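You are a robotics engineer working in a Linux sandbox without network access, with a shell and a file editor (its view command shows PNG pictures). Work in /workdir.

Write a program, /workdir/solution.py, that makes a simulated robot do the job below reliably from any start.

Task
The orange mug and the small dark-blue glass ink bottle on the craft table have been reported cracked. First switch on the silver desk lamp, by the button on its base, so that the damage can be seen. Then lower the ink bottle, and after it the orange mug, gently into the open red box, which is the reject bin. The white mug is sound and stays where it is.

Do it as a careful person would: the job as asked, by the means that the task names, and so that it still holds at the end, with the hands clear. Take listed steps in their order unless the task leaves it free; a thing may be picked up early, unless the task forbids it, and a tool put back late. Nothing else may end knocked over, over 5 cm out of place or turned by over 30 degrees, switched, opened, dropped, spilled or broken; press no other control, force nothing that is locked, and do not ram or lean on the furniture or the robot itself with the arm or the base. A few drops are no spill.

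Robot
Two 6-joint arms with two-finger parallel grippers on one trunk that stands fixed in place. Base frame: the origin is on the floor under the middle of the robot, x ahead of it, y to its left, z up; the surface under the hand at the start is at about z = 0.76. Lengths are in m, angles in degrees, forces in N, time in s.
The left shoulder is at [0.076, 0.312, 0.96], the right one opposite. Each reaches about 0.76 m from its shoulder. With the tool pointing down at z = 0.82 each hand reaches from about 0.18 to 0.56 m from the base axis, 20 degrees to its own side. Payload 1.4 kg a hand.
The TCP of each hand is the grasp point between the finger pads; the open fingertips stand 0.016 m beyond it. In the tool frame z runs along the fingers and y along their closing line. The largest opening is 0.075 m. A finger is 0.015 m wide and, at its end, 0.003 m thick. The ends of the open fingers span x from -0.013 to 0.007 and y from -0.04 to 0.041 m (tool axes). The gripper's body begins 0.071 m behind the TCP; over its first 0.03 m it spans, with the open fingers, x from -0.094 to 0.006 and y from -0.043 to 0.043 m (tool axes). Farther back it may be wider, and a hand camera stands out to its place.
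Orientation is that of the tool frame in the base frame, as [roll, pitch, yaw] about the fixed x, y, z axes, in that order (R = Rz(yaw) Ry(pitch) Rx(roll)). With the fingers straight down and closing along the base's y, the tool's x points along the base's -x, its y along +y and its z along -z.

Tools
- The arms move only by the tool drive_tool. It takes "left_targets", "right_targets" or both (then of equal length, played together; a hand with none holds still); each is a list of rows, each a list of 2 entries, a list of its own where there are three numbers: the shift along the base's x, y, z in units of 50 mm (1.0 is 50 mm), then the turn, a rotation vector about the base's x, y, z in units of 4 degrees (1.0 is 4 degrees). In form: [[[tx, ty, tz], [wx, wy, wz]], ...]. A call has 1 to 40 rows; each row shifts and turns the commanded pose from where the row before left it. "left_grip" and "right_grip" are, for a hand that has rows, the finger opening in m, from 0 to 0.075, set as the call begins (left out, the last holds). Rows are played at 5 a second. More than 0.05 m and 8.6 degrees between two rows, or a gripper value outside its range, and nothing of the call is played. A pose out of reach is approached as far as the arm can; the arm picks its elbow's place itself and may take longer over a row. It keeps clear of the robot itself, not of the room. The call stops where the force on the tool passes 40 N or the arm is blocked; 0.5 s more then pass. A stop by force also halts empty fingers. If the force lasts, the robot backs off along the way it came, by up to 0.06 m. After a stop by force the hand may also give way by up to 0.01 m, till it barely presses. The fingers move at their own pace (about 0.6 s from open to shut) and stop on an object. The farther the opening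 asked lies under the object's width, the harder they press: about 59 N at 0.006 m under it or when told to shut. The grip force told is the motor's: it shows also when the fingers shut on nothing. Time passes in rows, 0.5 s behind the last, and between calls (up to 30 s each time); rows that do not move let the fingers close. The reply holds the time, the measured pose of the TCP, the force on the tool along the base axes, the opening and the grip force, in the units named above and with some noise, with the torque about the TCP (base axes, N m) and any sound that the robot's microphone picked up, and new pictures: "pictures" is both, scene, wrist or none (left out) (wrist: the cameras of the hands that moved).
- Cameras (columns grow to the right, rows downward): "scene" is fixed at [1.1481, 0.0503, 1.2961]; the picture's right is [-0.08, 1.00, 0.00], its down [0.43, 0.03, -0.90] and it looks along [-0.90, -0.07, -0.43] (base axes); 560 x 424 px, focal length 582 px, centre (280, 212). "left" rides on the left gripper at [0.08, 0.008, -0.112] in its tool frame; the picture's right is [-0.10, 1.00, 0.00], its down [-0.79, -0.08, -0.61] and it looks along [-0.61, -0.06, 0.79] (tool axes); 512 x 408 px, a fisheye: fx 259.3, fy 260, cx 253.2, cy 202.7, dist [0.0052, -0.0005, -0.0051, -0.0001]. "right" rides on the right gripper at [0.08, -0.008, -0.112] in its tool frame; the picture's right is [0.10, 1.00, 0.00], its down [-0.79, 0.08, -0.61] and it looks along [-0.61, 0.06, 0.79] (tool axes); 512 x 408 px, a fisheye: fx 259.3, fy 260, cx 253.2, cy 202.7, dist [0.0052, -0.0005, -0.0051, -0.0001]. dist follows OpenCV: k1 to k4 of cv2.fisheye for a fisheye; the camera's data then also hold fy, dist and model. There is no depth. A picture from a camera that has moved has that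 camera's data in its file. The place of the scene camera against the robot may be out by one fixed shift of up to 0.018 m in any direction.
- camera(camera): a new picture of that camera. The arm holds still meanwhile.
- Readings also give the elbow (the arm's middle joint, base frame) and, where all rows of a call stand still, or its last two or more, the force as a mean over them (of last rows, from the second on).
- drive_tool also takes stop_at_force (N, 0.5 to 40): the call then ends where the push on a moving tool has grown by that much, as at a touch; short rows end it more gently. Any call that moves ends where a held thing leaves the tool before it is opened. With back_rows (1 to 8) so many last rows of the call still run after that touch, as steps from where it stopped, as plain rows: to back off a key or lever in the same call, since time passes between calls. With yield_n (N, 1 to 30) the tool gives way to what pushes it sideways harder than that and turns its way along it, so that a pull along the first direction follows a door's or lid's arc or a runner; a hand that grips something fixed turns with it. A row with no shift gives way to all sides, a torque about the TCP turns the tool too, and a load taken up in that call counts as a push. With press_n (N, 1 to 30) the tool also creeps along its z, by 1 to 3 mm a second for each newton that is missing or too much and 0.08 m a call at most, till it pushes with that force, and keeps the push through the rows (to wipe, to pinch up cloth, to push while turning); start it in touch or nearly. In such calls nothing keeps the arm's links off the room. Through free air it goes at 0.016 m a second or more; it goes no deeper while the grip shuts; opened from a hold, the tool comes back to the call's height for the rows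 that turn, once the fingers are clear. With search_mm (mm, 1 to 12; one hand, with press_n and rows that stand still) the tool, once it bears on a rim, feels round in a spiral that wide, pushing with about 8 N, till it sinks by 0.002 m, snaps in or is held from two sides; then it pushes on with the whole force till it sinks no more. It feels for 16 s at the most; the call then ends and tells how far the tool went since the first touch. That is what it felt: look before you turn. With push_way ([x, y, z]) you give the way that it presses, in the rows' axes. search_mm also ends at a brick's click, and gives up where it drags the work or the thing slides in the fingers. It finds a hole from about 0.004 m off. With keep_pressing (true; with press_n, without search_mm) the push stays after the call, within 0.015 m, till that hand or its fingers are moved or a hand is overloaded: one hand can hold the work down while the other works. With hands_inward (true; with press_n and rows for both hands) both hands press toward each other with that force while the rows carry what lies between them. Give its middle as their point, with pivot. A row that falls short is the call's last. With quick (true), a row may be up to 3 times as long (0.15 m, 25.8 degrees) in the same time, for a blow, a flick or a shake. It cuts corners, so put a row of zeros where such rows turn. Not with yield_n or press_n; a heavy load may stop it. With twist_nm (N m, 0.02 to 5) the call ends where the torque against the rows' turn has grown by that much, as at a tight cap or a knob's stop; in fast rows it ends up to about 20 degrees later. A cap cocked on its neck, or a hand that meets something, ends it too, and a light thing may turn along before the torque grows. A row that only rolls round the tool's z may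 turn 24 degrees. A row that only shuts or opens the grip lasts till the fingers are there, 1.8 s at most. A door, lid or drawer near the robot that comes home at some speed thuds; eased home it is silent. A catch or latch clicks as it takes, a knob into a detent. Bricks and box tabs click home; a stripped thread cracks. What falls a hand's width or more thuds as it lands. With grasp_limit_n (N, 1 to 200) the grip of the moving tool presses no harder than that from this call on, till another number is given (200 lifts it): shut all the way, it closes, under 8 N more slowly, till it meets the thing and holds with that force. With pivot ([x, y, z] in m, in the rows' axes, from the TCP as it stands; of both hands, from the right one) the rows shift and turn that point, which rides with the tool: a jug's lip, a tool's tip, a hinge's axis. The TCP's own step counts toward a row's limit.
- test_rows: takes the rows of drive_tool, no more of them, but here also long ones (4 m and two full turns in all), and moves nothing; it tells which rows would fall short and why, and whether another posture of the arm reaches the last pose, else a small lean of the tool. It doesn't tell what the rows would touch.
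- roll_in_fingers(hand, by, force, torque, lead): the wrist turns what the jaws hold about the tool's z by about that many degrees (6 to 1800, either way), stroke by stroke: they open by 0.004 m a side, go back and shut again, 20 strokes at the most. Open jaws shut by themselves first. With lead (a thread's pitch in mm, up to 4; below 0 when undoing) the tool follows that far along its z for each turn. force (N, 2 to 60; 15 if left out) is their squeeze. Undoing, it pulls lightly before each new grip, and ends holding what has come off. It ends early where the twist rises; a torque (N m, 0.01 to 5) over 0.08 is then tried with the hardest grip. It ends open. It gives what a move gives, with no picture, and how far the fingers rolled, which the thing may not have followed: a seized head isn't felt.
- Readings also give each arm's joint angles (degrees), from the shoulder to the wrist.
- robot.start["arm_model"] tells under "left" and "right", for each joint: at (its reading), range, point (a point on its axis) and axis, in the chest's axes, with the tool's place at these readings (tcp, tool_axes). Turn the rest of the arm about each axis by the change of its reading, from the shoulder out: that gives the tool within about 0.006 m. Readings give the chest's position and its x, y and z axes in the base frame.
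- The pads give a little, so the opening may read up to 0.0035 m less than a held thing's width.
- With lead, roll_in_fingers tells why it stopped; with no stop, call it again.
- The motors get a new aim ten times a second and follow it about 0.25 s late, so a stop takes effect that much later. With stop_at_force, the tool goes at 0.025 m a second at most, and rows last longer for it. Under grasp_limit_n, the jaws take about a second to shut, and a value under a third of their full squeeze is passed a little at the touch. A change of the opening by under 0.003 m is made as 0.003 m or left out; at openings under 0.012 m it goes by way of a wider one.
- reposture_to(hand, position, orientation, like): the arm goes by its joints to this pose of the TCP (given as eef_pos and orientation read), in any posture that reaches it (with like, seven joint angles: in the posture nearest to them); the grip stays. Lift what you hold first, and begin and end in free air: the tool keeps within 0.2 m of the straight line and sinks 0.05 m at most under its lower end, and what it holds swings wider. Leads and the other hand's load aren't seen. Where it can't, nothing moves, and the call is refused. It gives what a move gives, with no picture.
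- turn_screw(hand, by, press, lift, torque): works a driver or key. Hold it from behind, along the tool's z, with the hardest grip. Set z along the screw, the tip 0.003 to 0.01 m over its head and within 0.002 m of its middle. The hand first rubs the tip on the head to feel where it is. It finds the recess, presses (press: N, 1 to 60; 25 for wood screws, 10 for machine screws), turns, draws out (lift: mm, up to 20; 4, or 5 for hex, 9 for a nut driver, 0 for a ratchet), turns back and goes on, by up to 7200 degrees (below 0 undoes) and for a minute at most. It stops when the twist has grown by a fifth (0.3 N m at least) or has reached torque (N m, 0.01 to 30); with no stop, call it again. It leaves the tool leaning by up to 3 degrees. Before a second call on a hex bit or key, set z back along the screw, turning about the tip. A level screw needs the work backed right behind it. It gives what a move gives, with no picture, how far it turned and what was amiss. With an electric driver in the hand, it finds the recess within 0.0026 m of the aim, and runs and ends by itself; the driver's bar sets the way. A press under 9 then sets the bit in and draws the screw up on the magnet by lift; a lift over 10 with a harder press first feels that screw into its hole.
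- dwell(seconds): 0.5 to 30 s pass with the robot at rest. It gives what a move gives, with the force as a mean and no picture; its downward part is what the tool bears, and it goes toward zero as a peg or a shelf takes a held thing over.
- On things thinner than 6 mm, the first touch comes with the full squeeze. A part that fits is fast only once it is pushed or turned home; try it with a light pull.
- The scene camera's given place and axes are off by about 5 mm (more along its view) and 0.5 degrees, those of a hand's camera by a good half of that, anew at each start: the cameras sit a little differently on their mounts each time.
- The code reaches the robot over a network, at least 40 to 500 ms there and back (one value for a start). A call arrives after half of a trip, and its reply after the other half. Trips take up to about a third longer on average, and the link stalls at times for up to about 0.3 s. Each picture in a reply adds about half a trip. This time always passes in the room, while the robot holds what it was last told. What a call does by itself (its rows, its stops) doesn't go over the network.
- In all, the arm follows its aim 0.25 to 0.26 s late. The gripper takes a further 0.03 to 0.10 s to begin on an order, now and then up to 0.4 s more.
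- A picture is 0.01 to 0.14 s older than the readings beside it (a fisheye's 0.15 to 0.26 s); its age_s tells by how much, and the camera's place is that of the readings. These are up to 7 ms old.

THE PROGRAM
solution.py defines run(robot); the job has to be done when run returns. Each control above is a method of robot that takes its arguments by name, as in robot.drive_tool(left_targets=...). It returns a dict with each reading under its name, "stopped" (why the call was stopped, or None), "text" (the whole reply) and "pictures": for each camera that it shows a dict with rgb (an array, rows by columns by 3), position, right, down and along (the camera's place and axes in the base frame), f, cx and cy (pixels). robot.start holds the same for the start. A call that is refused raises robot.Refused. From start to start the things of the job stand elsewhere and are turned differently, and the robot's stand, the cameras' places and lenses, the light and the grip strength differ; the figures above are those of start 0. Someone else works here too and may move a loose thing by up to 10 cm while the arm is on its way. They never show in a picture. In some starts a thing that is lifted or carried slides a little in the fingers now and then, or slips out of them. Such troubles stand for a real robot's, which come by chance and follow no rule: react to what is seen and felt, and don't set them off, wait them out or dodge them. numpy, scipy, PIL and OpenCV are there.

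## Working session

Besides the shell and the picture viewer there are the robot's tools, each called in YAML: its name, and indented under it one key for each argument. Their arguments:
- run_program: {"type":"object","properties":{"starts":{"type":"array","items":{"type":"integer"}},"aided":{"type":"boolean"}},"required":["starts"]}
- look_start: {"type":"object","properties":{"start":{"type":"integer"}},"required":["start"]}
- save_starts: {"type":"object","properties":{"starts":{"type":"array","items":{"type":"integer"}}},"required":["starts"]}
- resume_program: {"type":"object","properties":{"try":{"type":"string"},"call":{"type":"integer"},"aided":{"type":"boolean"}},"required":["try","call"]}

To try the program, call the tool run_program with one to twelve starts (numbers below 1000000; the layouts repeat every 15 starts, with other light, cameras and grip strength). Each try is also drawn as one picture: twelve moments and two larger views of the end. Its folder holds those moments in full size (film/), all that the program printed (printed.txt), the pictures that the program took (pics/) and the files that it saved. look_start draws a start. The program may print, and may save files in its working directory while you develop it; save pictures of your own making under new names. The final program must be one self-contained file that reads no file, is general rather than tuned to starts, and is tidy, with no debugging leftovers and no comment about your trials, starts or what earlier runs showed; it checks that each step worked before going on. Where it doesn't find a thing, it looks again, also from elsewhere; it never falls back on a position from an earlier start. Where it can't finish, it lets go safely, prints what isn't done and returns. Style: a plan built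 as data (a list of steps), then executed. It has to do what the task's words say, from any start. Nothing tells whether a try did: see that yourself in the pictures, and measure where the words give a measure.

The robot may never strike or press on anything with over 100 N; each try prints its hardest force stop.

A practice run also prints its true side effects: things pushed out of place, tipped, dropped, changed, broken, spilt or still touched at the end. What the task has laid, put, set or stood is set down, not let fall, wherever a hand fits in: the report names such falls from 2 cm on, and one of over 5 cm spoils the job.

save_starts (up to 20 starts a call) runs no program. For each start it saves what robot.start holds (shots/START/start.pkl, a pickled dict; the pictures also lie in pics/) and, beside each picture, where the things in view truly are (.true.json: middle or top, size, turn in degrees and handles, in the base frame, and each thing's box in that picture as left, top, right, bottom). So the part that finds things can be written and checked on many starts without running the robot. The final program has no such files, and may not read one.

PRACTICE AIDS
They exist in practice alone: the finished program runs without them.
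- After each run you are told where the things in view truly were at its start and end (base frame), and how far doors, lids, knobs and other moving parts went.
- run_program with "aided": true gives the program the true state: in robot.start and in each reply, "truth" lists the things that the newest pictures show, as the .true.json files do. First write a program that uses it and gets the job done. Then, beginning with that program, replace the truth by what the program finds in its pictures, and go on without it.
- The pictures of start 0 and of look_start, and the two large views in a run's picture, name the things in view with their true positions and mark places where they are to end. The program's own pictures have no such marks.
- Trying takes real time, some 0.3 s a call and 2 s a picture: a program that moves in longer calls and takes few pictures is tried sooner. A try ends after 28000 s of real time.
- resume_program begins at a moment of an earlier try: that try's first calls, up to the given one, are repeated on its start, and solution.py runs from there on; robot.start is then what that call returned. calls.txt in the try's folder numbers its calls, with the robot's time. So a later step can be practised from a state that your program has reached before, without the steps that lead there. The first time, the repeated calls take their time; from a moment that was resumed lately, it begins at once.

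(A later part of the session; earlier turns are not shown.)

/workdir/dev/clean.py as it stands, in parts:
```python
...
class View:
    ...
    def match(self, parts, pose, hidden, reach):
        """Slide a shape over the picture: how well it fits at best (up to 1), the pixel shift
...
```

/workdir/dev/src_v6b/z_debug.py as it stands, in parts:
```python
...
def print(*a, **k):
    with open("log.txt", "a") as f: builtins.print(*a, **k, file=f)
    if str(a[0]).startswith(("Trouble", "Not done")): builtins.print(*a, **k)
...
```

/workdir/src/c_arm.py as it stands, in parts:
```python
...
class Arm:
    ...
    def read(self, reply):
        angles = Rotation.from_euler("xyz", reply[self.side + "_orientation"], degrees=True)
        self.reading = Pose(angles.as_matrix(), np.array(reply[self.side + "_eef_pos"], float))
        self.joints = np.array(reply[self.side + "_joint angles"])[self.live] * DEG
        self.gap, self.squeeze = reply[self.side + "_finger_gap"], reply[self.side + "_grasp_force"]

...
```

run_program:
  starts: [401,409,410,380,362,301,315,311]
  aided: true

```text
start 401: the program ran to its end; ended at 173 s after 92 calls; force stops 0; side effects: none; picture: runs/039_start401/film.png
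truly, at the start (base frame, m): desk lamp switch middle [0.403, 0.127, 0.782], slid to -0.0 (shut 0.0, open 0.002); blue ink bottle middle [0.37, -0.04, 0.794], turned -90.0 degrees; open gift box middle [0.438, -0.261, 0.8], turned 105.0 degrees; gift mug middle [0.489, -0.059, 0.805], turned -27.0 degrees; desk lamp middle [0.45, 0.199, 0.988], turned 180.0 degrees; lid middle [0.37, -0.04, 0.823], turned -90.0 degrees; transfer mug middle [0.449, -0.44, 0.805], turned 0.0 degrees; invitation box middle [0.635, 0.15, 0.766], turned -93.0 degrees; invitation box middle [0.65, 0.32, 0.766], turned -91.0 degrees; roll of washi tape middle [0.6, -0.28, 0.767], turned -90.0 degrees; marker pen middle [0.59, -0.14, 0.769], turned -82.0 degrees; glue stick middle [0.61, -0.02, 0.808], turned -90.0 degrees; roll of washi tape middle [0.6, -0.38, 0.767], turned -90.0 degrees; roll of washi tape middle [0.63, -0.33, 0.767], turned -90.0 degrees; pulp coaster middle [0.62, 0.5, 0.761], turned -90.0 degrees; pencil middle [0.635, -0.14, 0.764], turned -95.0 degrees
truly, at the end (base frame, m): desk lamp switch middle [0.403, 0.127, 0.782], slid to -0.0 (shut 0.0, open 0.002); blue ink bottle middle [0.396, -0.257, 0.798], turned -76.0 degrees; open gift box middle [0.438, -0.261, 0.8], turned 105.0 degrees; gift mug middle [0.486, -0.266, 0.809], turned -51.0 degrees; lid middle [0.396, -0.257, 0.827], turned -76.0 degrees; desk lamp middle [0.45, 0.199, 0.988], turned 180.0 degrees; transfer mug middle [0.449, -0.44, 0.805], turned 0.0 degrees; pulp coaster middle [0.62, 0.5, 0.761], turned -90.0 degrees
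truly, parts that move: desk lamp switch slides from 0 (shut) to 2 (open) mm: -0 at the start, -0 to 1.1 on the way, -0 at the end

start 409: the program ran to its end; ended at 147 s after 90 calls; force stops 0; side effects: none; picture: runs/039_start409/film.png
truly, at the start (base frame, m): desk lamp switch middle [0.453, 0.227, 0.782], slid to -0.0 (shut 0.0, open 0.002); blue ink bottle middle [0.42, 0.06, 0.794], turned -90.0 degrees; open gift box middle [0.455, -0.15, 0.8], turned 43.0 degrees; gift mug middle [0.559, 0.08, 0.805], turned 0.0 degrees; transfer mug middle [0.499, -0.34, 0.805], turned 0.0 degrees; roll of washi tape middle [0.65, -0.28, 0.767], turned -90.0 degrees; roll of washi tape middle [0.65, -0.18, 0.767], turned -90.0 degrees; roll of washi tape middle [0.68, -0.23, 0.767], turned -90.0 degrees; memo pad middle [0.69, -0.4, 0.764], turned -91.0 degrees; lid middle [0.42, 0.06, 0.823], turned -90.0 degrees; desk lamp middle [0.5, 0.299, 0.988], turned -180.0 degrees; marker pen middle [0.64, -0.04, 0.769], turned -82.0 degrees; memo pad middle [0.7, -0.51, 0.764], turned -94.0 degrees; pencil middle [0.685, -0.04, 0.764], turned -95.0 degrees; wooden gift tag middle [0.83, -0.3, 0.762], turned -94.0 degrees
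truly, at the end (base frame, m): desk lamp switch middle [0.453, 0.227, 0.782], slid to -0.0 (shut 0.0, open 0.002); blue ink bottle middle [0.419, -0.164, 0.798], turned -86.0 degrees; open gift box middle [0.455, -0.15, 0.8], turned 43.0 degrees; gift mug middle [0.496, -0.135, 0.809], turned -32.0 degrees; lid middle [0.419, -0.164, 0.827], turned -86.0 degrees; desk lamp middle [0.5, 0.299, 0.988], turned -180.0 degrees; transfer mug middle [0.499, -0.34, 0.805], turned 0.0 degrees
truly, parts that move: desk lamp switch slides from 0 (shut) to 2 (open) mm: -0 at the start, -0 to 1.6 on the way, -0 at the end

start 410: the program ran to its end; ended at 166 s after 89 calls; force stops 0; side effects: none; picture: runs/039_start410/film.png
truly, at the start (base frame, m): desk lamp switch middle [0.353, 0.127, 0.782], slid to -0.0 (shut 0.0, open 0.002); blue ink bottle middle [0.32, -0.04, 0.794], turned -90.0 degrees; open gift box middle [0.304, -0.175, 0.8], turned 3.0 degrees; gift mug middle [0.459, -0.02, 0.805], turned 0.0 degrees; lid middle [0.32, -0.04, 0.823], turned -90.0 degrees; marker pen middle [0.54, -0.14, 0.769], turned -82.0 degrees; transfer mug middle [0.399, -0.44, 0.805], turned 0.0 degrees; desk lamp middle [0.4, 0.199, 0.988], turned -180.0 degrees; glue stick middle [0.56, -0.02, 0.808], turned -90.0 degrees; roll of washi tape middle [0.55, -0.28, 0.767], turned -90.0 degrees; pencil middle [0.585, -0.14, 0.764], turned -95.0 degrees; roll of washi tape middle [0.58, -0.33, 0.767], turned -90.0 degrees; roll of washi tape middle [0.55, -0.38, 0.767], turned -90.0 degrees; pulp coaster middle [0.57, 0.5, 0.761], turned -90.0 degrees
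truly, at the end (base frame, m): desk lamp switch middle [0.353, 0.127, 0.782], slid to -0.0 (shut 0.0, open 0.002); blue ink bottle middle [0.266, -0.167, 0.798], turned -169.0 degrees; open gift box middle [0.304, -0.175, 0.8], turned 3.0 degrees; gift mug middle [0.338, -0.19, 0.809], turned 59.0 degrees; lid middle [0.266, -0.167, 0.827], turned -169.0 degrees; desk lamp middle [0.4, 0.199, 0.988], turned -180.0 degrees; transfer mug middle [0.399, -0.44, 0.805], turned 0.0 degrees; pulp coaster middle [0.57, 0.5, 0.761], turned -90.0 degrees; invitation box middle [0.6, 0.32, 0.766], turned -91.0 degrees; marker pen middle [0.54, -0.14, 0.769], turned -82.0 degrees; roll of washi tape middle [0.55, -0.28, 0.767], turned -90.0 degrees; glue stick middle [0.56, -0.02, 0.808], turned -90.0 degrees
truly, parts that move: desk lamp switch slides from 0 (shut) to 2 (open) mm: -0 at the start, -0 to 2 on the way, -0 at the end

start 380: the program ran to its end; ended at 176 s after 102 calls; force stops 0; side effects: none; picture: runs/039_start380/film.png
truly, at the start (base frame, m): desk lamp switch middle [0.353, 0.127, 0.782], slid to -0.0 (shut 0.0, open 0.002); blue ink bottle middle [0.32, -0.04, 0.794], turned -90.0 degrees; open gift box middle [0.304, -0.175, 0.8], turned 3.0 degrees; gift mug middle [0.459, -0.02, 0.805], turned 0.0 degrees; lid middle [0.32, -0.04, 0.823], turned -90.0 degrees; transfer mug middle [0.399, -0.44, 0.805], turned 0.0 degrees; roll of washi tape middle [0.55, -0.28, 0.767], turned -90.0 degrees; marker pen middle [0.54, -0.14, 0.769], turned -82.0 degrees; roll of washi tape middle [0.55, -0.38, 0.767], turned -90.0 degrees; roll of washi tape middle [0.58, -0.33, 0.767], turned -90.0 degrees; pencil middle [0.585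, -0.14, 0.764], turned -95.0 degrees; desk lamp middle [0.4, 0.199, 0.988], turned 180.0 degrees; glue stick middle [0.56, -0.02, 0.808], turned -90.0 degrees; pulp coaster middle [0.57, 0.5, 0.761], turned -90.0 degrees
truly, at the end (base frame, m): desk lamp switch middle [0.353, 0.127, 0.782], slid to -0.0 (shut 0.0, open 0.002); blue ink bottle middle [0.319, -0.216, 0.798], turned -92.0 degrees; open gift box middle [0.304, -0.175, 0.8], turned 3.0 degrees; gift mug middle [0.306, -0.136, 0.809], turned 33.0 degrees; lid middle [0.319, -0.216, 0.827], turned -92.0 degrees; desk lamp middle [0.4, 0.199, 0.988], turned 180.0 degrees; transfer mug middle [0.399, -0.44, 0.805], turned 0.0 degrees; pulp coaster middle [0.57, 0.5, 0.761], turned -90.0 degrees; invitation box middle [0.6, 0.32, 0.766], turned -91.0 degrees; marker pen middle [0.54, -0.14, 0.769], turned -82.0 degrees; roll of washi tape middle [0.55, -0.28, 0.767], turned -90.0 degrees; glue stick middle [0.56, -0.02, 0.808], turned -90.0 degrees
truly, parts that move: desk lamp switch slides from 0 (shut) to 2 (open) mm: -0 at the start, -0 to 1 on the way, -0 at the end

start 362: the program ran to its end; ended at 176 s after 91 calls; force stops 0; side effects: none; picture: runs/039_start362/film.png
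truly, at the start (base frame, m): desk lamp switch middle [0.353, 0.127, 0.782], slid to -0.0 (shut 0.0, open 0.002); blue ink bottle middle [0.32, -0.04, 0.794], turned -90.0 degrees; open gift box middle [0.314, -0.239, 0.8], turned -53.0 degrees; gift mug middle [0.459, -0.02, 0.805], turned 0.0 degrees; lid middle [0.32, -0.04, 0.823], turned -90.0 degrees; transfer mug middle [0.399, -0.44, 0.805], turned 0.0 degrees; roll of washi tape middle [0.55, -0.28, 0.767], turned -90.0 degrees; marker pen middle [0.54, -0.14, 0.769], turned -82.0 degrees; roll of washi tape middle [0.55, -0.38, 0.767], turned -90.0 degrees; roll of washi tape middle [0.58, -0.33, 0.767], turned -90.0 degrees; desk lamp middle [0.4, 0.199, 0.988], turned 180.0 degrees; pencil middle [0.585, -0.14, 0.764], turned -95.0 degrees; glue stick middle [0.56, -0.02, 0.808], turned -90.0 degrees; pulp coaster middle [0.57, 0.5, 0.761], turned -90.0 degrees
truly, at the end (base frame, m): desk lamp switch middle [0.353, 0.127, 0.782], slid to -0.0 (shut 0.0, open 0.002); blue ink bottle middle [0.294, -0.275, 0.798], turned -68.0 degrees; open gift box middle [0.314, -0.239, 0.8], turned -53.0 degrees; gift mug middle [0.35, -0.217, 0.809], turned -24.0 degrees; lid middle [0.294, -0.275, 0.827], turned -68.0 degrees; desk lamp middle [0.4, 0.199, 0.988], turned 180.0 degrees; transfer mug middle [0.399, -0.44, 0.805], turned 0.0 degrees; pulp coaster middle [0.57, 0.5, 0.761], turned -90.0 degrees; invitation box middle [0.6, 0.32, 0.766], turned -91.0 degrees; marker pen middle [0.54, -0.14, 0.769], turned -82.0 degrees; roll of washi tape middle [0.55, -0.28, 0.767], turned -90.0 degrees; glue stick middle [0.56, -0.02, 0.808], turned -90.0 degrees
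truly, parts that move: desk lamp switch slides from 0 (shut) to 2 (open) mm: -0 at the start, -0 to 0.9 on the way, -0 at the end

start 301: the program ran to its end; ended at 195 s after 120 calls; force stops 0; side effects: none; picture: runs/039_start301/film.png
truly, at the start (base frame, m): desk lamp switch middle [0.403, 0.177, 0.782], slid to -0.0 (shut 0.0, open 0.002); blue ink bottle middle [0.37, 0.01, 0.794], turned -90.0 degrees; open gift box middle [0.432, -0.226, 0.8], turned 176.0 degrees; gift mug middle [0.509, 0.03, 0.805], turned 0.0 degrees; desk lamp middle [0.45, 0.249, 0.988], turned 180.0 degrees; lid middle [0.37, 0.01, 0.823], turned -90.0 degrees; transfer mug middle [0.449, -0.39, 0.805], turned 0.0 degrees; invitation box middle [0.635, 0.2, 0.766], turned -93.0 degrees; marker pen middle [0.59, -0.09, 0.769], turned -82.0 degrees; glue stick middle [0.61, 0.03, 0.808], turned -90.0 degrees
truly, at the end (base frame, m): desk lamp switch middle [0.403, 0.177, 0.782], slid to -0.0 (shut 0.0, open 0.002); blue ink bottle middle [0.473, -0.215, 0.798], turned -139.0 degrees; open gift box middle [0.432, -0.226, 0.8], turned 176.0 degrees; gift mug middle [0.417, -0.253, 0.809], turned -50.0 degrees; desk lamp middle [0.45, 0.249, 0.988], turned 180.0 degrees; lid middle [0.473, -0.215, 0.827], turned -139.0 degrees; transfer mug middle [0.449, -0.39, 0.805], turned 0.0 degrees; invitation box middle [0.65, 0.37, 0.766], turned -91.0 degrees
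truly, parts that move: desk lamp switch slides from 0 (shut) to 2 (open) mm: -0 at the start, -0 to 0.8 on the way, -0 at the end
Trouble (lower the orange mug into the red box): the mug slipped out of the fingers

start 315: the program ran to its end; ended at 208 s after 102 calls; force stops 0; side effects: none; picture: runs/039_start315/film.png
truly, at the start (base frame, m): desk lamp switch middle [0.453, 0.227, 0.782], slid to -0.0 (shut 0.0, open 0.002); blue ink bottle middle [0.42, 0.06, 0.794], turned -90.0 degrees; open gift box middle [0.466, -0.138, 0.8], turned 173.0 degrees; gift mug middle [0.523, 0.052, 0.805], turned -167.0 degrees; transfer mug middle [0.499, -0.34, 0.805], turned 0.0 degrees; roll of washi tape middle [0.65, -0.28, 0.767], turned -90.0 degrees; roll of washi tape middle [0.65, -0.18, 0.767], turned -90.0 degrees; roll of washi tape middle [0.68, -0.23, 0.767], turned -90.0 degrees; memo pad middle [0.69, -0.4, 0.764], turned -91.0 degrees; desk lamp middle [0.5, 0.299, 0.988], turned -180.0 degrees; lid middle [0.42, 0.06, 0.823], turned -90.0 degrees; marker pen middle [0.64, -0.04, 0.769], turned -82.0 degrees; memo pad middle [0.7, -0.51, 0.764], turned -94.0 degrees; pencil middle [0.685, -0.04, 0.764], turned -95.0 degrees
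truly, at the end (base frame, m): desk lamp switch middle [0.453, 0.227, 0.782], slid to -0.0 (shut 0.0, open 0.002); blue ink bottle middle [0.426, -0.148, 0.798], turned -89.0 degrees; open gift box middle [0.466, -0.138, 0.8], turned 173.0 degrees; gift mug middle [0.489, -0.126, 0.81], turned 155.0 degrees; lid middle [0.426, -0.148, 0.827], turned -89.0 degrees; desk lamp middle [0.5, 0.299, 0.988], turned 180.0 degrees; transfer mug middle [0.499, -0.34, 0.805], turned 0.0 degrees
truly, parts that move: desk lamp switch slides from 0 (shut) to 2 (open) mm: -0 at the start, -0 to 1.1 on the way, -0 at the end

start 311: the program ran to its end; ended at 145 s after 89 calls; force stops 0; side effects: none; picture: runs/039_start311/film.png
truly, at the start (base frame, m): desk lamp switch middle [0.403, 0.127, 0.782], slid to -0.0 (shut 0.0, open 0.002); blue ink bottle middle [0.37, -0.04, 0.794], turned -90.0 degrees; open gift box middle [0.438, -0.261, 0.8], turned 105.0 degrees; gift mug middle [0.489, -0.059, 0.805], turned -27.0 degrees; desk lamp middle [0.45, 0.199, 0.988], turned 180.0 degrees; lid middle [0.37, -0.04, 0.823], turned -90.0 degrees; transfer mug middle [0.449, -0.44, 0.805], turned 0.0 degrees; invitation box middle [0.635, 0.15, 0.766], turned -93.0 degrees; invitation box middle [0.65, 0.32, 0.766], turned -91.0 degrees; roll of washi tape middle [0.6, -0.28, 0.767], turned -90.0 degrees; marker pen middle [0.59, -0.14, 0.769], turned -82.0 degrees; glue stick middle [0.61, -0.02, 0.808], turned -90.0 degrees; roll of washi tape middle [0.6, -0.38, 0.767], turned -90.0 degrees; roll of washi tape middle [0.63, -0.33, 0.767], turned -90.0 degrees; pulp coaster middle [0.62, 0.5, 0.761], turned -90.0 degrees; pencil middle [0.635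, -0.14, 0.764], turned -95.0 degrees
truly, at the end (base frame, m): desk lamp switch middle [0.403, 0.127, 0.782], slid to -0.0 (shut 0.0, open 0.002); blue ink bottle middle [0.396, -0.258, 0.798], turned -76.0 degrees; open gift box middle [0.438, -0.261, 0.8], turned 105.0 degrees; gift mug middle [0.484, -0.274, 0.809], turned -41.0 degrees; lid middle [0.396, -0.258, 0.827], turned -76.0 degrees; desk lamp middle [0.45, 0.199, 0.988], turned 180.0 degrees; transfer mug middle [0.449, -0.44, 0.805], turned 0.0 degrees; pulp coaster middle [0.62, 0.5, 0.761], turned -90.0 degrees
truly, parts that move: desk lamp switch slides from 0 (shut) to 2 (open) mm: -0 at the start, -0 to 1.2 on the way, -0 at the end
```

```bash
cd /workdir; cat > dev/mugphase.py <<'E'
import sys,re
for r in sys.argv[1:]:
    L=open(f'/workdir/runs/{r}/log.txt').read().split('\n'); i=[k for k,l in enumerate(L) if l.startswith('Done: lower the ink')][0]; print('==',r)
    for l in L[i+1:]:
        if l.strip().startswith('plan'): continue
        m=re.match(r'#(\d+) t=\S+ r (\w+)<(\w+)<(\w+) at (\[.*?\]) (off \[.*?\])?.*gap (\S+) sq (\S+) F (\[.*?\]).*?(foot \S+)?\s*$',l)
        if m: print(m[1],m[2][:4],m[3][:6],m[4][:6],re.sub(r'\s+',' ',m[6] or ''),'g%.1f'%(float(m[7])*1000),'s'+m[8],m[10] or '')
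        else: print(re.sub(r'err \[.*?\] \[.*?\]|bottle\(.*?\)','',l)[:150].strip())
E
python3 dev/mugphase.py 039_start301 039_start380 | cut -c1-140
```

```text
== 039_start301
58 move travel home_i off [-0.2 3.2 0.6] g75.0 s0.2 
#59   LOOK r   box(7,-5,-0) mug(6,-5,-0) 0.3s
60 move feel_t settle off [-3.3 -1.3 -7.8] g75.0 s0.1 
61 move feel_t settle off [ 0.3 0.1 -0.3] g75.0 s0.2 
#62   LOOK r  mug(7,-5,0) 0.2s
63 move feel_t descen off [-0.8 0.8 2.7] g75.0 s0.0 
64 move feel_t descen off [-0.5 -0.3 1.5] g75.0 s0.2 
65 move feel_t descen off [ 0.2 -0.4 0.7] g75.0 s0.1 
66 move feel_t descen off [0.7 0.6 1.9] g75.0 s0.5 
#67   LOOK r  mug(6,-5,0) 0.1s
68 grip _g take  g70.8 s36.3 
69 move rise pick_u off [ -8.1 -5.8 -17.5] g70.8 s36.6 foot 0.1
70 move rise pick_u off [-4.4 -3.8 -8.2] g70.6 s36.5 foot 8.4
72 repo drive _d  g0.0 s0.1 
72 move rise pick_u off [ 7.8 6. 19.7] g0.0 s0.1 
Trouble (lower the orange mug into the red box): the mug slipped out of the fingers
73 move rise look_f off [-0.3 -0. -1.9] g0.0 s0.1 
74 move travel look_f off [-0.5 0.4 3.2] g75.0 s0.0 
#75   LOOK r   box(7,-5,0) TRULYMOVED mug [-27. -18.] 0deg 0.4s
76 move travel look_f off [1.5 1.3 0.1] g75.0 s0.1 
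#77   LOOK r   box(7,-4,0) mug(6,-2,1) 0.5s
78 move travel look_f off [ 0.9 -1.1 -1.7] g75.0 s0.0 
79 move travel look_f off [-0.3 -1.4 1.8] g75.0 s0.1 
#80   LOOK r   box(7,-4,0) mug(5,-3,-0) 0.9s
81 move travel home_i off [-0.5 0.3 -1.2] g75.0 s0.1 
82 move travel home_i off [-0.2 1.1 1.3] g75.0 s0.0 
#83   LOOK r   box(8,-4,0) mug(6,-3,0) 0.6s
84 move feel_t settle off [0.6 0.1 1. ] g75.0 s0.1 
#85   LOOK r  LIES[ 489. -225.  -45.] box(7,-4,-0) mug(6,-3,0) 0.6s
86 move feel_t settle off [ 0.5 -0.8 -2.4] g75.0 s0.0 
#87   LOOK r  box(7,-4,0) mug(6,-3,0) 0.5s
88 move feel_t descen off [ 0.7 -1.3 0.6] g75.0 s0.0 
89 move feel_t descen off [-0.1 -0.8 1.4] g75.0 s0.1 
90 move feel_t descen off [1.2 2. 1.5] g75.0 s0.1 
91 move feel_t descen off [-1.4 -0.7 0.7] g75.0 s0.1 
#92   LOOK r  box(7,-4,0) mug(6,-3,0) 0.2s
93 grip _g take  g69.3 s36.2 
94 move rise pick_u off [ -5.7 -5.4 -11.5] g69.3 s35.5 foot 6.9
95 move rise pick_u off [-0.4 -0.4 -3.7] g69.3 s35.1 foot 34.4
96 move rise pick_u off [ 0.3 -0.6 -2.4] g69.3 s35.8 foot 55.4
97 move rise lift off [-1. -0.3 3.6] g69.3 s35.5 foot 113.7
#98   LOOK r  LIES[ 489. -228.  113.] box(7,-4,0) HELD mug [ 4. -5.  1.] tilt 2/3.0 in tool [15. -1. 65.] 0.4s
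99 move travel home_i off [0.9 0.2 1.6] g69.3 s34.7 foot 125.4
#100   LOOK r  box(7,-4,0) HELD mug [ 4. -2.  5.] tilt 1/3.0 in tool [20. -1. 68.] 0.4s
101 move feel_t settle off [-2.2 -1.1 -1.3] g69.3 s36.9 foot 97.6
#102   LOOK r  box(7,-4,0) HELD mug [ 5. -3.  4.] tilt 2/3.0 in tool [23. -0. 73.] 0.4s
103 move feel_t settle off [-1.7 1.5 -0.7] g69.5 s37.0 foot 98.0
#104   LOOK r  box(7,-4,0) HELD mug [ 4. -2.  5.] tilt 1/4.0 in tool [24. -1. 75.] 0.4s
105 move feel_t descen off [-1. -0.8 0.3] g69.5 s37.3 foot 71.3
106 move feel_t descen off [-1. 1. -0.2] g69.5 s37.3 foot 46.4
107 move feel_t descen off [-0.4 0.2 -0.6] g69.5 s36.7 foot 21.3
#108   LOOK r  box(7,-4,0) 0.4s
109 move set_do lower_ off [ 0.7 -0.9 4.2] g69.5 s37.1 foot 8.2
110 push set_do lower_  g69.5 s37.2 foot 7.6
111 push set_do lower_  g69.5 s36.7 foot 8.1
TRUE before release box [ 432. -226.  760.] tilt 0.0 mug [ 406. -240.  764.] tilt 3.0 bottle [ 473. -215.  764.] tilt 0.0
113 grip _g releas  g75.0 s0.1 
TRUE after box [ 432. -226.  760.] tilt 0.0 mug [ 404. -238.  764.] tilt 0.0 bottle [ 473. -215.  764.] tilt 0.0
115 move rise set_do off [-0.3 0.9 -0.7] g75.0 s0.0 
116 move travel look_f off [-0.8 -0.1 -2.2] g75.0 s0.0 
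#117   LOOK r  box(6,-4,0) mug(10,-5,2) 0.5s
118 move travel look_f off [-0.5 -0.5 1.1] g75.0 s0.1 
#119   LOOK r   box(7,-4,1) mug(8,-3,2) 0.8s
Done: lower the orange mug into the red box
120 move travel clear_ off [-1.1 -1.3 3.6] g75.0 s0.1 
Done: take the right hand clear

== 039_start380
59 move travel home_i off [ 2.7 0.3 -0.8] g75.0 s0.1 
#60   LOOK r  box(5,5,1) mug(3,7,0) 0.2s
61 move feel_t settle off [1.2 1.2 1.5] g75.0 s0.1 
#62   LOOK r  box(5,5,1) mug(3,8,0) 0.2s
63 move feel_t descen off [3.2 0.2 2. ] g75.0 s0.1 
64 move feel_t descen off [-1.6 0.6 -0.4] g75.0 s0.1 
65 move feel_t descen off [ 1.7 -2.3 0.4] g75.0 s0.0 
66 move feel_t descen off [-0.2 0.6 1.1] g75.0 s0.0 
#67   LOOK r  mug(3,8,0) 0.2s
68 grip _g take  g70.4 s37.3 
69 move rise pick_u off [ -8.1 -6.4 -14.5] g70.4 s37.2 foot 3.4
70 move rise pick_u off [-1. 0.3 -0.9] g70.4 s37.5 foot 17.1
71 move rise pick_u off [ 0.2 1.1 -1.2] g70.4 s37.5 foot 36.8
72 move rise pick_u off [-0.2 -0.1 -1.2] g70.4 s37.3 foot 56.8
73 move rise lift off [-0.6 -0.5 1.8] g70.4 s37.0 foot 111.9
#74   LOOK r  box(5,5,1) HELD mug [2. 5. 1.] tilt 2/3.0 in tool [17. -0. 66.] 0.1s
75 move travel home_i off [-2. -1.2 2.8] g70.4 s37.4 foot 125.5
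76 move travel home_i off [ 0.1 -0.9 2.1] g70.4 s37.7 foot 125.9
#77   LOOK r   box(6,5,1) HELD mug [4. 2. 3.] tilt 1/1.0 in tool [17. -0. 66.] 0.2s
78 move travel home_i off [-2.5 -0.5 1.1] g70.4 s37.2 foot 125.0
#79   LOOK r   box(5,5,2) HELD mug [2. 4. 4.] tilt 1/1.0 in tool [17. -0. 65.] 0.2s
80 move travel home_i off [ 1.2 -0.4 0.6] g70.4 s36.8 foot 124.5
#81   LOOK r   box(6,5,2) HELD mug [5. 3. 2.] tilt 1/1.0 in tool [17. -0. 65.] 0.2s
82 move feel_t settle off [0.7 0.9 2.1] g70.4 s37.1 foot 100.9
#83   LOOK r   box(6,5,2) HELD mug [6. 3. 3.] tilt 1/1.0 in tool [17. -0. 65.] 0.2s
84 move rise home_i off [1.1 0.3 0.4] g70.4 s37.6 foot 123.6
85 move travel home_i off [-1.1 1.1 -0.1] g69.9 s34.6 foot 123.0
#86   LOOK r   box(6,5,2) HELD mug [6. 1. 3.] tilt 2/2.0 in tool [19. -1. 65.] 0.2s
87 move feel_t settle off [-1.4 -0.8 -3.1] g69.9 s35.0 foot 95.6
#88   LOOK r   box(6,5,2) HELD mug [6. 4. 2.] tilt 0/1.0 in tool [18. -1. 66.] 0.2s
89 move feel_t descen off [ 0.9 -0.5 0.9] g69.9 s34.6 foot 71.6
90 move feel_t descen off [ 0.8 -0.9 0.7] g69.9 s35.0 foot 46.8
91 move feel_t descen off [ 0.7 0.1 -0.3] g69.9 s34.6 foot 21.6
#92   LOOK r   box(6,5,2) 0.5s
93 move set_do lower_ off [0.6 0.9 1.2] g69.9 s34.8 foot 5.1
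94 push set_do lower_  g69.9 s34.4 foot 4.6
95 push set_do lower_  g69.9 s34.6 foot 5.0
TRUE before release box [ 304. -175.  760.] tilt 0.0 mug [ 290. -147.  764.] tilt 0.0 bottle [ 319. -216.  764.] tilt 0.0
97 grip _g releas  g75.0 s0.1 
TRUE after box [ 304. -175.  760.] tilt 0.0 mug [ 290. -147.  764.] tilt 0.0 bottle [ 319. -216.  764.] tilt 0.0
99 move rise set_do off [-1.1 0.4 -0.9] g75.0 s0.1 
100 move travel look_f off [-0.5 -1.2 0.2] g75.0 s0.1 
#101   LOOK r   box(5,5,2) mug(7,6,4) 0.3s
Done: lower the orange mug into the red box
102 move travel clear_ off [-1.2 -0.3 -0.1] g75.0 s0.1 
Done: take the right hand clear
```

```bash
cd /workdir && ls && wc -l src/*.py && cat build.sh && ls runs | tail -12
```

```text
build.sh
dev
pics
runs
shots
solution.py
src
start0
  151 src/a_geometry.py
  217 src/b_view.py
  216 src/c_arm.py
  316 src/d_scene.py
  202 src/e_plan.py
  393 src/f_job.py
   12 src/w_resume.py
   27 src/x_exp.py
   80 src/y_sabotage.py
   74 src/z_debug.py
 1688 total
#!/bin/bash
cd /workdir; cat src/[a-f]_*.py > dev/clean.py
if [ "$1" = final ]; then cp dev/clean.py solution.py
elif [ -n "$1" ]; then (cat dev/clean.py src/z_debug.py; echo "SABOTAGE = '$1'"; cat src/y_sabotage.py) > solution.py
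else cat dev/clean.py src/z_debug.py > solution.py; fi
python3 -c "import ast;ast.parse(open('solution.py').read())"; wc -l solution.py
038_start408
038_start409
038_start410
038_start411
039_start301
039_start311
039_start315
039_start362
039_start380
039_start401
039_start409
039_start410
```

```bash
cd /workdir && cat src/f_job.py
```

```text
# ---------------------------------------------------------------- the steps

# Places to look from: position, heading and lean.
LOOKOUTS = {
    "left": [((0.27, 0.25, 0.97), -15, 36), ((0.26, 0.33, 0.97), -30, 36), ((0.27, 0.19, 1.0), 0, 32)],
    "right": [((0.23, -0.19, 1.05), 5, 14), ((0.33, -0.08, 1.03), 15, 25), ((0.26, -0.07, 1.05), 30, 15),
              ((0.38, -0.24, 1.03), 35, 28), ((0.33, -0.26, 1.04), -10, 20), ((0.42, -0.12, 1.04), 15, 22)],
}
BOX_LOOKOUTS = [(0, 0.05), (40, 0.03), (-40, 0.03), (0, 0.1)]  # turn, and distance short of the middle
ABOVE_THINGS = TABLE + 0.15
CARRY_HEIGHT = BOX_HEIGHT + 0.03
LONGEST_SLIDE = 0.05  # of a load that is still in the fingers
CARRY_TILT = np.array([4, -9, 0]) * DEG  # top toward the robot
FIRM = 20  # newtons


class Job:
    def __init__(self, robot):
        self.left, self.right = Arm(robot, "left"), Arm(robot, "right")
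        self.scene = Scene()
        self.taken_from = self.dark_glow = None
        self.lowered, self.retaken = set(), set()
        self.failed_grips = []
        self.least_room = -0.003  # the hand may brush past a thing where there is no other way

    def travel(self, arm, goal, at=None, **options):
        for pose in choose_route(self.scene, arm, goal, at):
            stop = arm.move(pose, 0.018 if arm.held else 0.028, **options)
            if stop and stop != OUT_OF_REACH:
                raise Trouble(f"the {arm.side} hand was stopped on its way: {stop}")

    def rise(self, arm, height=ABOVE_THINGS):
        """Straight up clear of the things, and toward the shoulder where the reach is short."""
        for _ in range(4):
            left = height - arm.pose.origin[2]
            if left < 0.012:
                return
            up, back = arm.way_out(arm.pose), -yawed(arm.outward(arm.pose.origin))[:, 0]
            shifts = min(left, 0.05) * up + np.outer(np.arange(0, 0.06, 0.005), back)
            poses = Pose(np.repeat(arm.pose.axes[None], len(shifts), 0), arm.pose.origin + shifts)
            slack = clearance(self.scene, arm, poses, arm.gap)[1]
            straight = np.argmax(slack > min(0.008, slack.max() - 0.001))
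            if straight == 0 and left > 0.05:
                top = arm.pose.shifted(left * up)
                if clearance(self.scene, arm, Pose(top.axes[None], top.origin[None]), arm.gap)[1][0] > 0.008:
                    arm.move(top)
                    continue
            arm.move(poses.pick(straight))

    def descend(self, arm, goal, stride=0.032):
        """Go down to a pose in short strides, so that anything in the way is met softly."""
        start = arm.pose
        step = start.step_to(goal)
        count = int(abs(step[5]) / stride) + 1
        for k in range(count):
            arm.feel_to(start.moved(step * (k + 1) / count))

    def lookouts(self, arm):
        return [Pose(tool_axes(heading * DEG, lean * DEG), np.array(position))
                for position, heading, lean in LOOKOUTS[arm.side]]

    def box_lookouts(self):
        middle = self.scene.spot("box").origin
        heading = self.right.outward(middle)
        return [Pose(tool_axes(heading + turned * DEG, 14 * DEG), middle + 0.22 * UP - back * yawed(heading)[:, 0])
                for turned, back in BOX_LOOKOUTS]

    def look_from(self, arm, pose):
        self.rise(arm)
        self.travel(arm, pose, grip=None if arm.held else OPEN)
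        return self.scene.look(arm)

    def seek(self, names):
        """Look from one place after another until these things have been seen."""
        for arm, missing in ((self.right, set(names) - {"lamp"}), (self.left, set(names) & {"lamp"})):
            poses = self.lookouts(arm)
            if arm is self.right and "box" in self.scene.known:
                poses[2:2] = self.box_lookouts()
            for pose in poses:
                if missing:
                    missing -= self.look_from(arm, pose)
            if missing:
                raise Trouble("cannot find the " + " or the ".join(sorted(missing)))

    def survey(self):
        uncalibrated = [arm for arm in (self.left, self.right) if not arm.calibrate_mount()]
        seen = set()
        for arm, number in ((self.right, 0), (self.right, 1), (self.left, 0)):
            seen |= self.look_from(arm, self.lookouts(arm)[number])
            if arm in uncalibrated and arm.calibrate_mount():
                uncalibrated.remove(arm)
        self.seek(set(SHAPES) - seen)

    def home_in(self, arm, name, choose, stages, gap, slant=0):
        """Come near the pose that choose() gives, through stages of (up, back, tolerance), looking
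        and choosing anew at each, and beginning again if the thing has moved."""
        (goal, room), stage = choose(), 0
        for _ in range(len(stages) + 6):
            if room < -0.02:
                raise Trouble(f"the hand cannot get at the {name}")
            up, back, tolerance = stages[stage]
            offset = up * arm.way_out(goal, slant) - back * yawed(arm.outward(goal.origin))[:, 0]
            if arm.distance(goal.shifted(offset)) > 0.08 or stage == 0:
                self.travel(arm, goal.shifted(offset), grip=gap)
            else:
                arm.settle(goal.shifted(offset), 0.004)
            if name not in self.scene.look(arm) | self.scene.out_of_sight:
                raise Trouble(f"the {name} is not where it was")
            old, (goal, room) = goal, choose()
            change = np.linalg.norm(old.step_to(goal) * [0.05, 0.05, 0.05, 1, 1, 1])
            if change > 0.025 and stage:
                self.rise(arm, goal.origin[2] + stages[0][0])
                goal, room, stage = old, 0, 0
            elif change < tolerance:
                stage += 1
                if stage == len(stages):
                    if room < self.least_room:
                        self.least_room -= 0.003
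                        raise Trouble(f"there is no room for the hand at the {name}")
                    return goal
        raise Trouble(f"the hand does not come to rest over the {name}")

    def lamp_glow(self):
        """How much warmer the table is toward the lamp's head than beside its foot, taken in strips
        so that the fringe of a glaring pool counts; and whether there is such a glare."""
        arm = self.left
        view, reading = arm.view()
        lamp = self.scene.pose("lamp") @ Pose(yawed(LAMP_TURN), np.zeros(3))
        spots = grid(np.arange(-0.18, 0.18, 0.005), np.arange(-0.0975, 0.16, 0.005), [0])
        pixels = view.project(((reading.moved(arm.error) @ arm.mount).inverse() @ lamp).points(spots))
        red, blue = (sample(view.rgb[..., c], pixels) + 1 for c in (0, 2))
        bare = sample((~view.blind).astype(np.float32), pixels) > 0.99
        bare &= (np.linalg.norm(spots, axis=1) > 0.1) & (lamp.points(spots)[:, 0] < lamp.origin[0] + 0.02)

        def colour(low, high):
            strip = bare & (low < spots[:, 1]) & (spots[:, 1] < high)
            if np.count_nonzero(strip) < 8:
                return None
            strip &= blue >= np.median(blue[strip])
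            return np.median(np.log(red / blue)[strip]), np.median(blue[strip])

        plain = colour(-0.1, -0.04)
        pool = [colour(low, low + 0.02) for low in np.arange(0, 0.15, 0.02)]
        pool = [strip for strip in pool if plain and strip and strip[1] > 0.7 * plain[1]]
        if len(pool) < 3:
            raise Trouble("cannot see the table by the lamp")
        warmth, brightness = np.max(pool, axis=0)
        return warmth - plain[0], brightness > 250

    def lamp_is_lit(self):
        """Each click turns the lamp on or off, so after an odd number less light will do as proof."""
        glow, glare = self.lamp_glow()
        if self.dark_glow is None:
            self.dark_glow = glow if self.left.clicks == 0 else 0.0
        if self.left.clicks % 2:
            return glare or glow > self.dark_glow + 0.025
        return glow > self.dark_glow + 0.07

    def press(self, goal, hardest):
        """Set the fingertip on the button and push harder until it clicks."""
        arm = self.left
        clicks = arm.clicks
        arm.settle(goal.shifted(0.008 * UP), 0.003)
        sag = arm.sag
        arm.move(goal, 0.004)
        arm.sag = sag
        for force in (2, 2, 4, 8, 13, 19, 26, 34):
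            astray = np.linalg.norm((arm.pose.point(FINGERTIP) - goal.point(FINGERTIP))[:2]) > 0.012
            if arm.clicks > clicks or force > hardest or astray:
                break
            arm.push(FINGERTIP, force)
        arm.push(FINGERTIP, 0)

    def switch_on_lamp(self):
        arm, scene = self.left, self.scene
        self.rise(arm)
        for hardest in (13, 26, 34):
            goal = self.home_in(arm, "lamp", lambda: choose_press(scene, arm),
                                [(0.12, 0.1, 0.025), (0.06, 0.02, 0.01), (0.025, 0.0, 0.003)], 0.0)
            if self.lamp_is_lit():
                return
            over = arm.pose
            self.press(goal, hardest)
            arm.move(over)
            if self.lamp_is_lit():
                return
        raise Trouble("the lamp stays dark")

    def park_left(self):
        arm = self.left
        self.rise(arm)
        position = arm.pivots[0] * [1, 1, 0] + [0.2, 0.1, 0.98]
        self.travel(arm, Pose(tool_axes(15 * DEG, 20 * DEG), position))

    def take(self, name):
        arm, scene = self.right, self.scene
        if name in scene.may_lie:  # a near look tells which way up it is
            goal = choose_grasp(scene, arm, name, choose_grip(scene, arm, name, self.failed_grips)[0])[0]
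            self.look_from(arm, goal.shifted(0.1 * arm.way_out(goal) - 0.04 * yawed(arm.outward(goal.origin))[:, 0]))
            scene.may_lie.discard(name)
        grip = choose_grip(scene, arm, name, self.failed_grips)[0]
        self.failed_grips.append(grip)  # until it holds
        stages = [(grip.hover + 0.045, 0.04 * (1 - grip.slant), 0.025), (grip.hover, 0.0, 0.005)]
        goal = self.home_in(arm, name, lambda: choose_grasp(scene, arm, name, grip), stages, grip.opening, grip.slant)
        relative = scene.spot(name).origin - goal.origin
        self.descend(arm, goal, np.clip(2 * (grip.opening - grip.gaps[1]), 0.014, 0.032))
        for _ in range(4):
            arm.settle(goal, 0.004)
            scene.look(arm)  # from so low it may be hidden; then the fingers' gap will tell
            goal = Pose(goal.axes, scene.spot(name).origin - relative)
            off = goal.origin - arm.pose.origin
            if np.linalg.norm(off) < 0.005:
                break
            if np.linalg.norm(off[:2]) > 0.012:
                raise Trouble(f"the {name} has moved")
        else:
            raise Trouble(f"the fingers do not get round the {name}")
        arm.grip(0.0, grasp_limit_n=grip.squeeze)
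        if not grip.gaps[0] < arm.gap < grip.gaps[1]:
            arm.release(grip.opening)
            raise Trouble(f"the fingers did not close on the {name}")
        self.taken_from, self.failed_grips = arm.pose, []
        arm.load(name, arm.pose.inverse() @ scene.pose(name))
        scene.known.discard(name)
        scene.loosen(arm.side, [0.5 * DEG] * 3 + [0.003] * 3)

    def swing_upright(self):
        """Lift the lying mug by its top, so that it swings upright in the light grip; then hold it fast."""
        arm = self.right
        way = np.sign(np.cross((arm.pose @ arm.hold).axes[:, 2], UP) @ arm.pose.axes[:, 1])
        arm.hold = Pose(turn([0, way * 90 * DEG, 0]), PAD) @ arm.hold.shifted(-PAD)
        for height in np.linspace(self.foot_height(), 0.025, 4)[1:]:
            self.lift(height)
        arm.drive([], pause=15)
        arm.grip(0.0, grasp_limit_n=FIRM)
        self.scene.place("mug")[3] = 0

    def tilt_bottle(self):
        """Tilt the bottle a little, so that in a fall it would topple away from the table's near edge."""
        arm = self.right
        tilted = arm.pose.moved(np.r_[CARRY_TILT, 0.01 * UP])
        if np.min(clearance(self.scene, arm, stack([tilted]), arm.gap)) > 0.003:
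            arm.move(tilted)

    def pick_up(self):
        """Lift the load in stages and feel how it sits. If it slides off its seat, put it back."""
        arm = self.right
        lies = self.scene.lies(arm.held)
        try:
            if arm.held == "mug" and lies:
                self.swing_upright()
            self.rise(arm, self.taken_from.origin[2] + 0.02)
            if arm.held == "bottle" and not lies:
                self.tilt_bottle()
            for height in (0.04, 0.06):
                self.rise(arm, self.taken_from.origin[2] + height)
            self.lift()
        except Trouble:
            if arm.held:
                self.set_down(LONGEST_SLIDE)
            raise
        self.scene.look(arm)

    def foot_height(self):
        """How far the load's lowest point is above the table."""
        arm = self.right
        return (arm.pose @ arm.hold).points(load_balls(arm.held)[:, :3])[:, 2].min() - TABLE

    def lift(self, height=CARRY_HEIGHT):
        self.rise(self.right, self.right.pose.origin[2] - self.foot_height() + height)

    def set_down(self, level):
        """Lower the load to this height and on until it is felt to rest, then let go and rise."""
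        arm = self.right
        middle = arm.hold.point(UP * HEIGHTS[arm.held] / 2)
        if self.foot_height() > level:
            arm.move(arm.pose.shifted((level - self.foot_height()) * UP), 0.004)
        laden, arm.sag = arm.sag, arm.bare_sag
        for _ in range(12):
            if arm.push(middle, 2.5) < 0.003:
                break
        if self.foot_height() > level + 0.012:
            arm.sag = laden
            raise Trouble(f"something is in the way of the {arm.held}")
        arm.push(middle, 0)
        self.scene.put(arm.held, arm.pose @ arm.hold, 0.01)
        gap = release_gap(arm)
        arm.unload()
        arm.release(gap)
        self.rise(arm)

    def lower_into_box(self):
        arm, scene = self.right, self.scene
        stages = [(BOX_HEIGHT + 0.04, 0.03, 0.025), (BOX_HEIGHT + 0.015, 0.0, 0.005)]
        goal = self.home_in(arm, "box", lambda: choose_spot(scene, arm), stages, None)
        box = scene.pose("box")
        self.descend(arm, goal.shifted(0.018 * UP))
        arm.settle(goal.shifted(0.018 * UP), 0.005)
        if "box" in scene.look(arm, follow=False) and np.linalg.norm(scene.pose("box").origin - box.origin) > 0.012:
            raise Trouble("the box has moved")
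        self.set_down(BOX_WALL)

    def inspect_box(self, names):
        """Look into the box from above until these things have been seen in it."""
        missing = set(names)
        for number in range(len(BOX_LOOKOUTS)):
            if missing:
                missing -= set(filter(self.scene.in_box, self.look_from(self.right, self.box_lookouts()[number])))
        if missing:
            raise Trouble("not seen in the box: the " + " and the ".join(sorted(missing)))

    def may_retake(self, name):
        """The box is easily shoved, so a thing that fell into it gets one try, if the fingers have room."""
        first = name not in self.retaken
        self.retaken.add(name)
        return first and choose_grip(self.scene, self.right, name, [])[1] > 0.004

    def put_in_box(self, name):
        inside = self.scene.in_box(name)
        if not inside or (name not in self.lowered and self.may_retake(name)):
            self.lowered.discard(name)
            if not self.right.held:
                self.take(name)
                self.pick_up()
            self.lower_into_box()
        elif name not in self.lowered:
            print(f"The {name} fell into the box, and the fingers cannot get at it to lower it anew.")
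        self.lowered.add(name)
        self.inspect_box(self.lowered)

    def clear_hands(self):
        self.rise(self.left)
        self.rise(self.right)
        self.travel(self.right, self.lookouts(self.right)[0])

    def recover(self, names, anew):
        """After trouble: get clear and look at the things again. They may have fallen over."""
        arm, scene = self.right, self.scene
        if anew:
            self.let_go()
        scene.may_lie |= (set(names) | self.lowered) & set(LYING_RADII)
        self.rise(self.left)
        seen = set()
        if arm.held:
            self.lift()
            seen = scene.look(arm) | {arm.held}
            self.lift()
        self.seek(set(names) - seen)

    def let_go(self):
        """Set the load down where it was taken from."""
        arm = self.right
        if arm.held:
            self.lift()
            self.travel(arm, Pose(self.taken_from.axes, np.r_[self.taken_from.origin[:2], arm.pose.origin[2]]))
            arm.move(arm.pose.shifted((0.02 - self.foot_height()) * UP))
            self.set_down(0.0)


Step = namedtuple("Step", "task action arguments needs")
PLAN = [
    Step("find the things on the table", Job.survey, (), ()),
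    Step("switch on the desk lamp", Job.switch_on_lamp, (), ("lamp",)),
    Step("take the left hand clear", Job.park_left, (), ()),
    Step("lower the ink bottle into the red box", Job.put_in_box, ("bottle",), ("bottle", "box")),
    Step("lower the orange mug into the red box", Job.put_in_box, ("mug",), ("mug", "box")),
    Step("take the right hand clear", Job.clear_hands, (), ()),
]
TRIES = 12


def run(robot):
    job = Job(robot)
    for number, step in enumerate(PLAN):
        for attempt in range(TRIES):
            try:
                if attempt:
                    job.recover(step.needs, anew=attempt % 4 == 0)
                step.action(job, *step.arguments)
                print("Done:", step.task)
                break
            except (Trouble, robot.Refused) as trouble:
                print(f"Trouble ({step.task}): {trouble}")
        else:
            print("Not done:", "; ".join(s.task for s in PLAN[number:]))
            for action in (job.let_go, job.clear_hands):
                try:
                    action()
                except (Trouble, robot.Refused) as trouble:
                    print(f"Trouble (giving up): {trouble}")
            return
```

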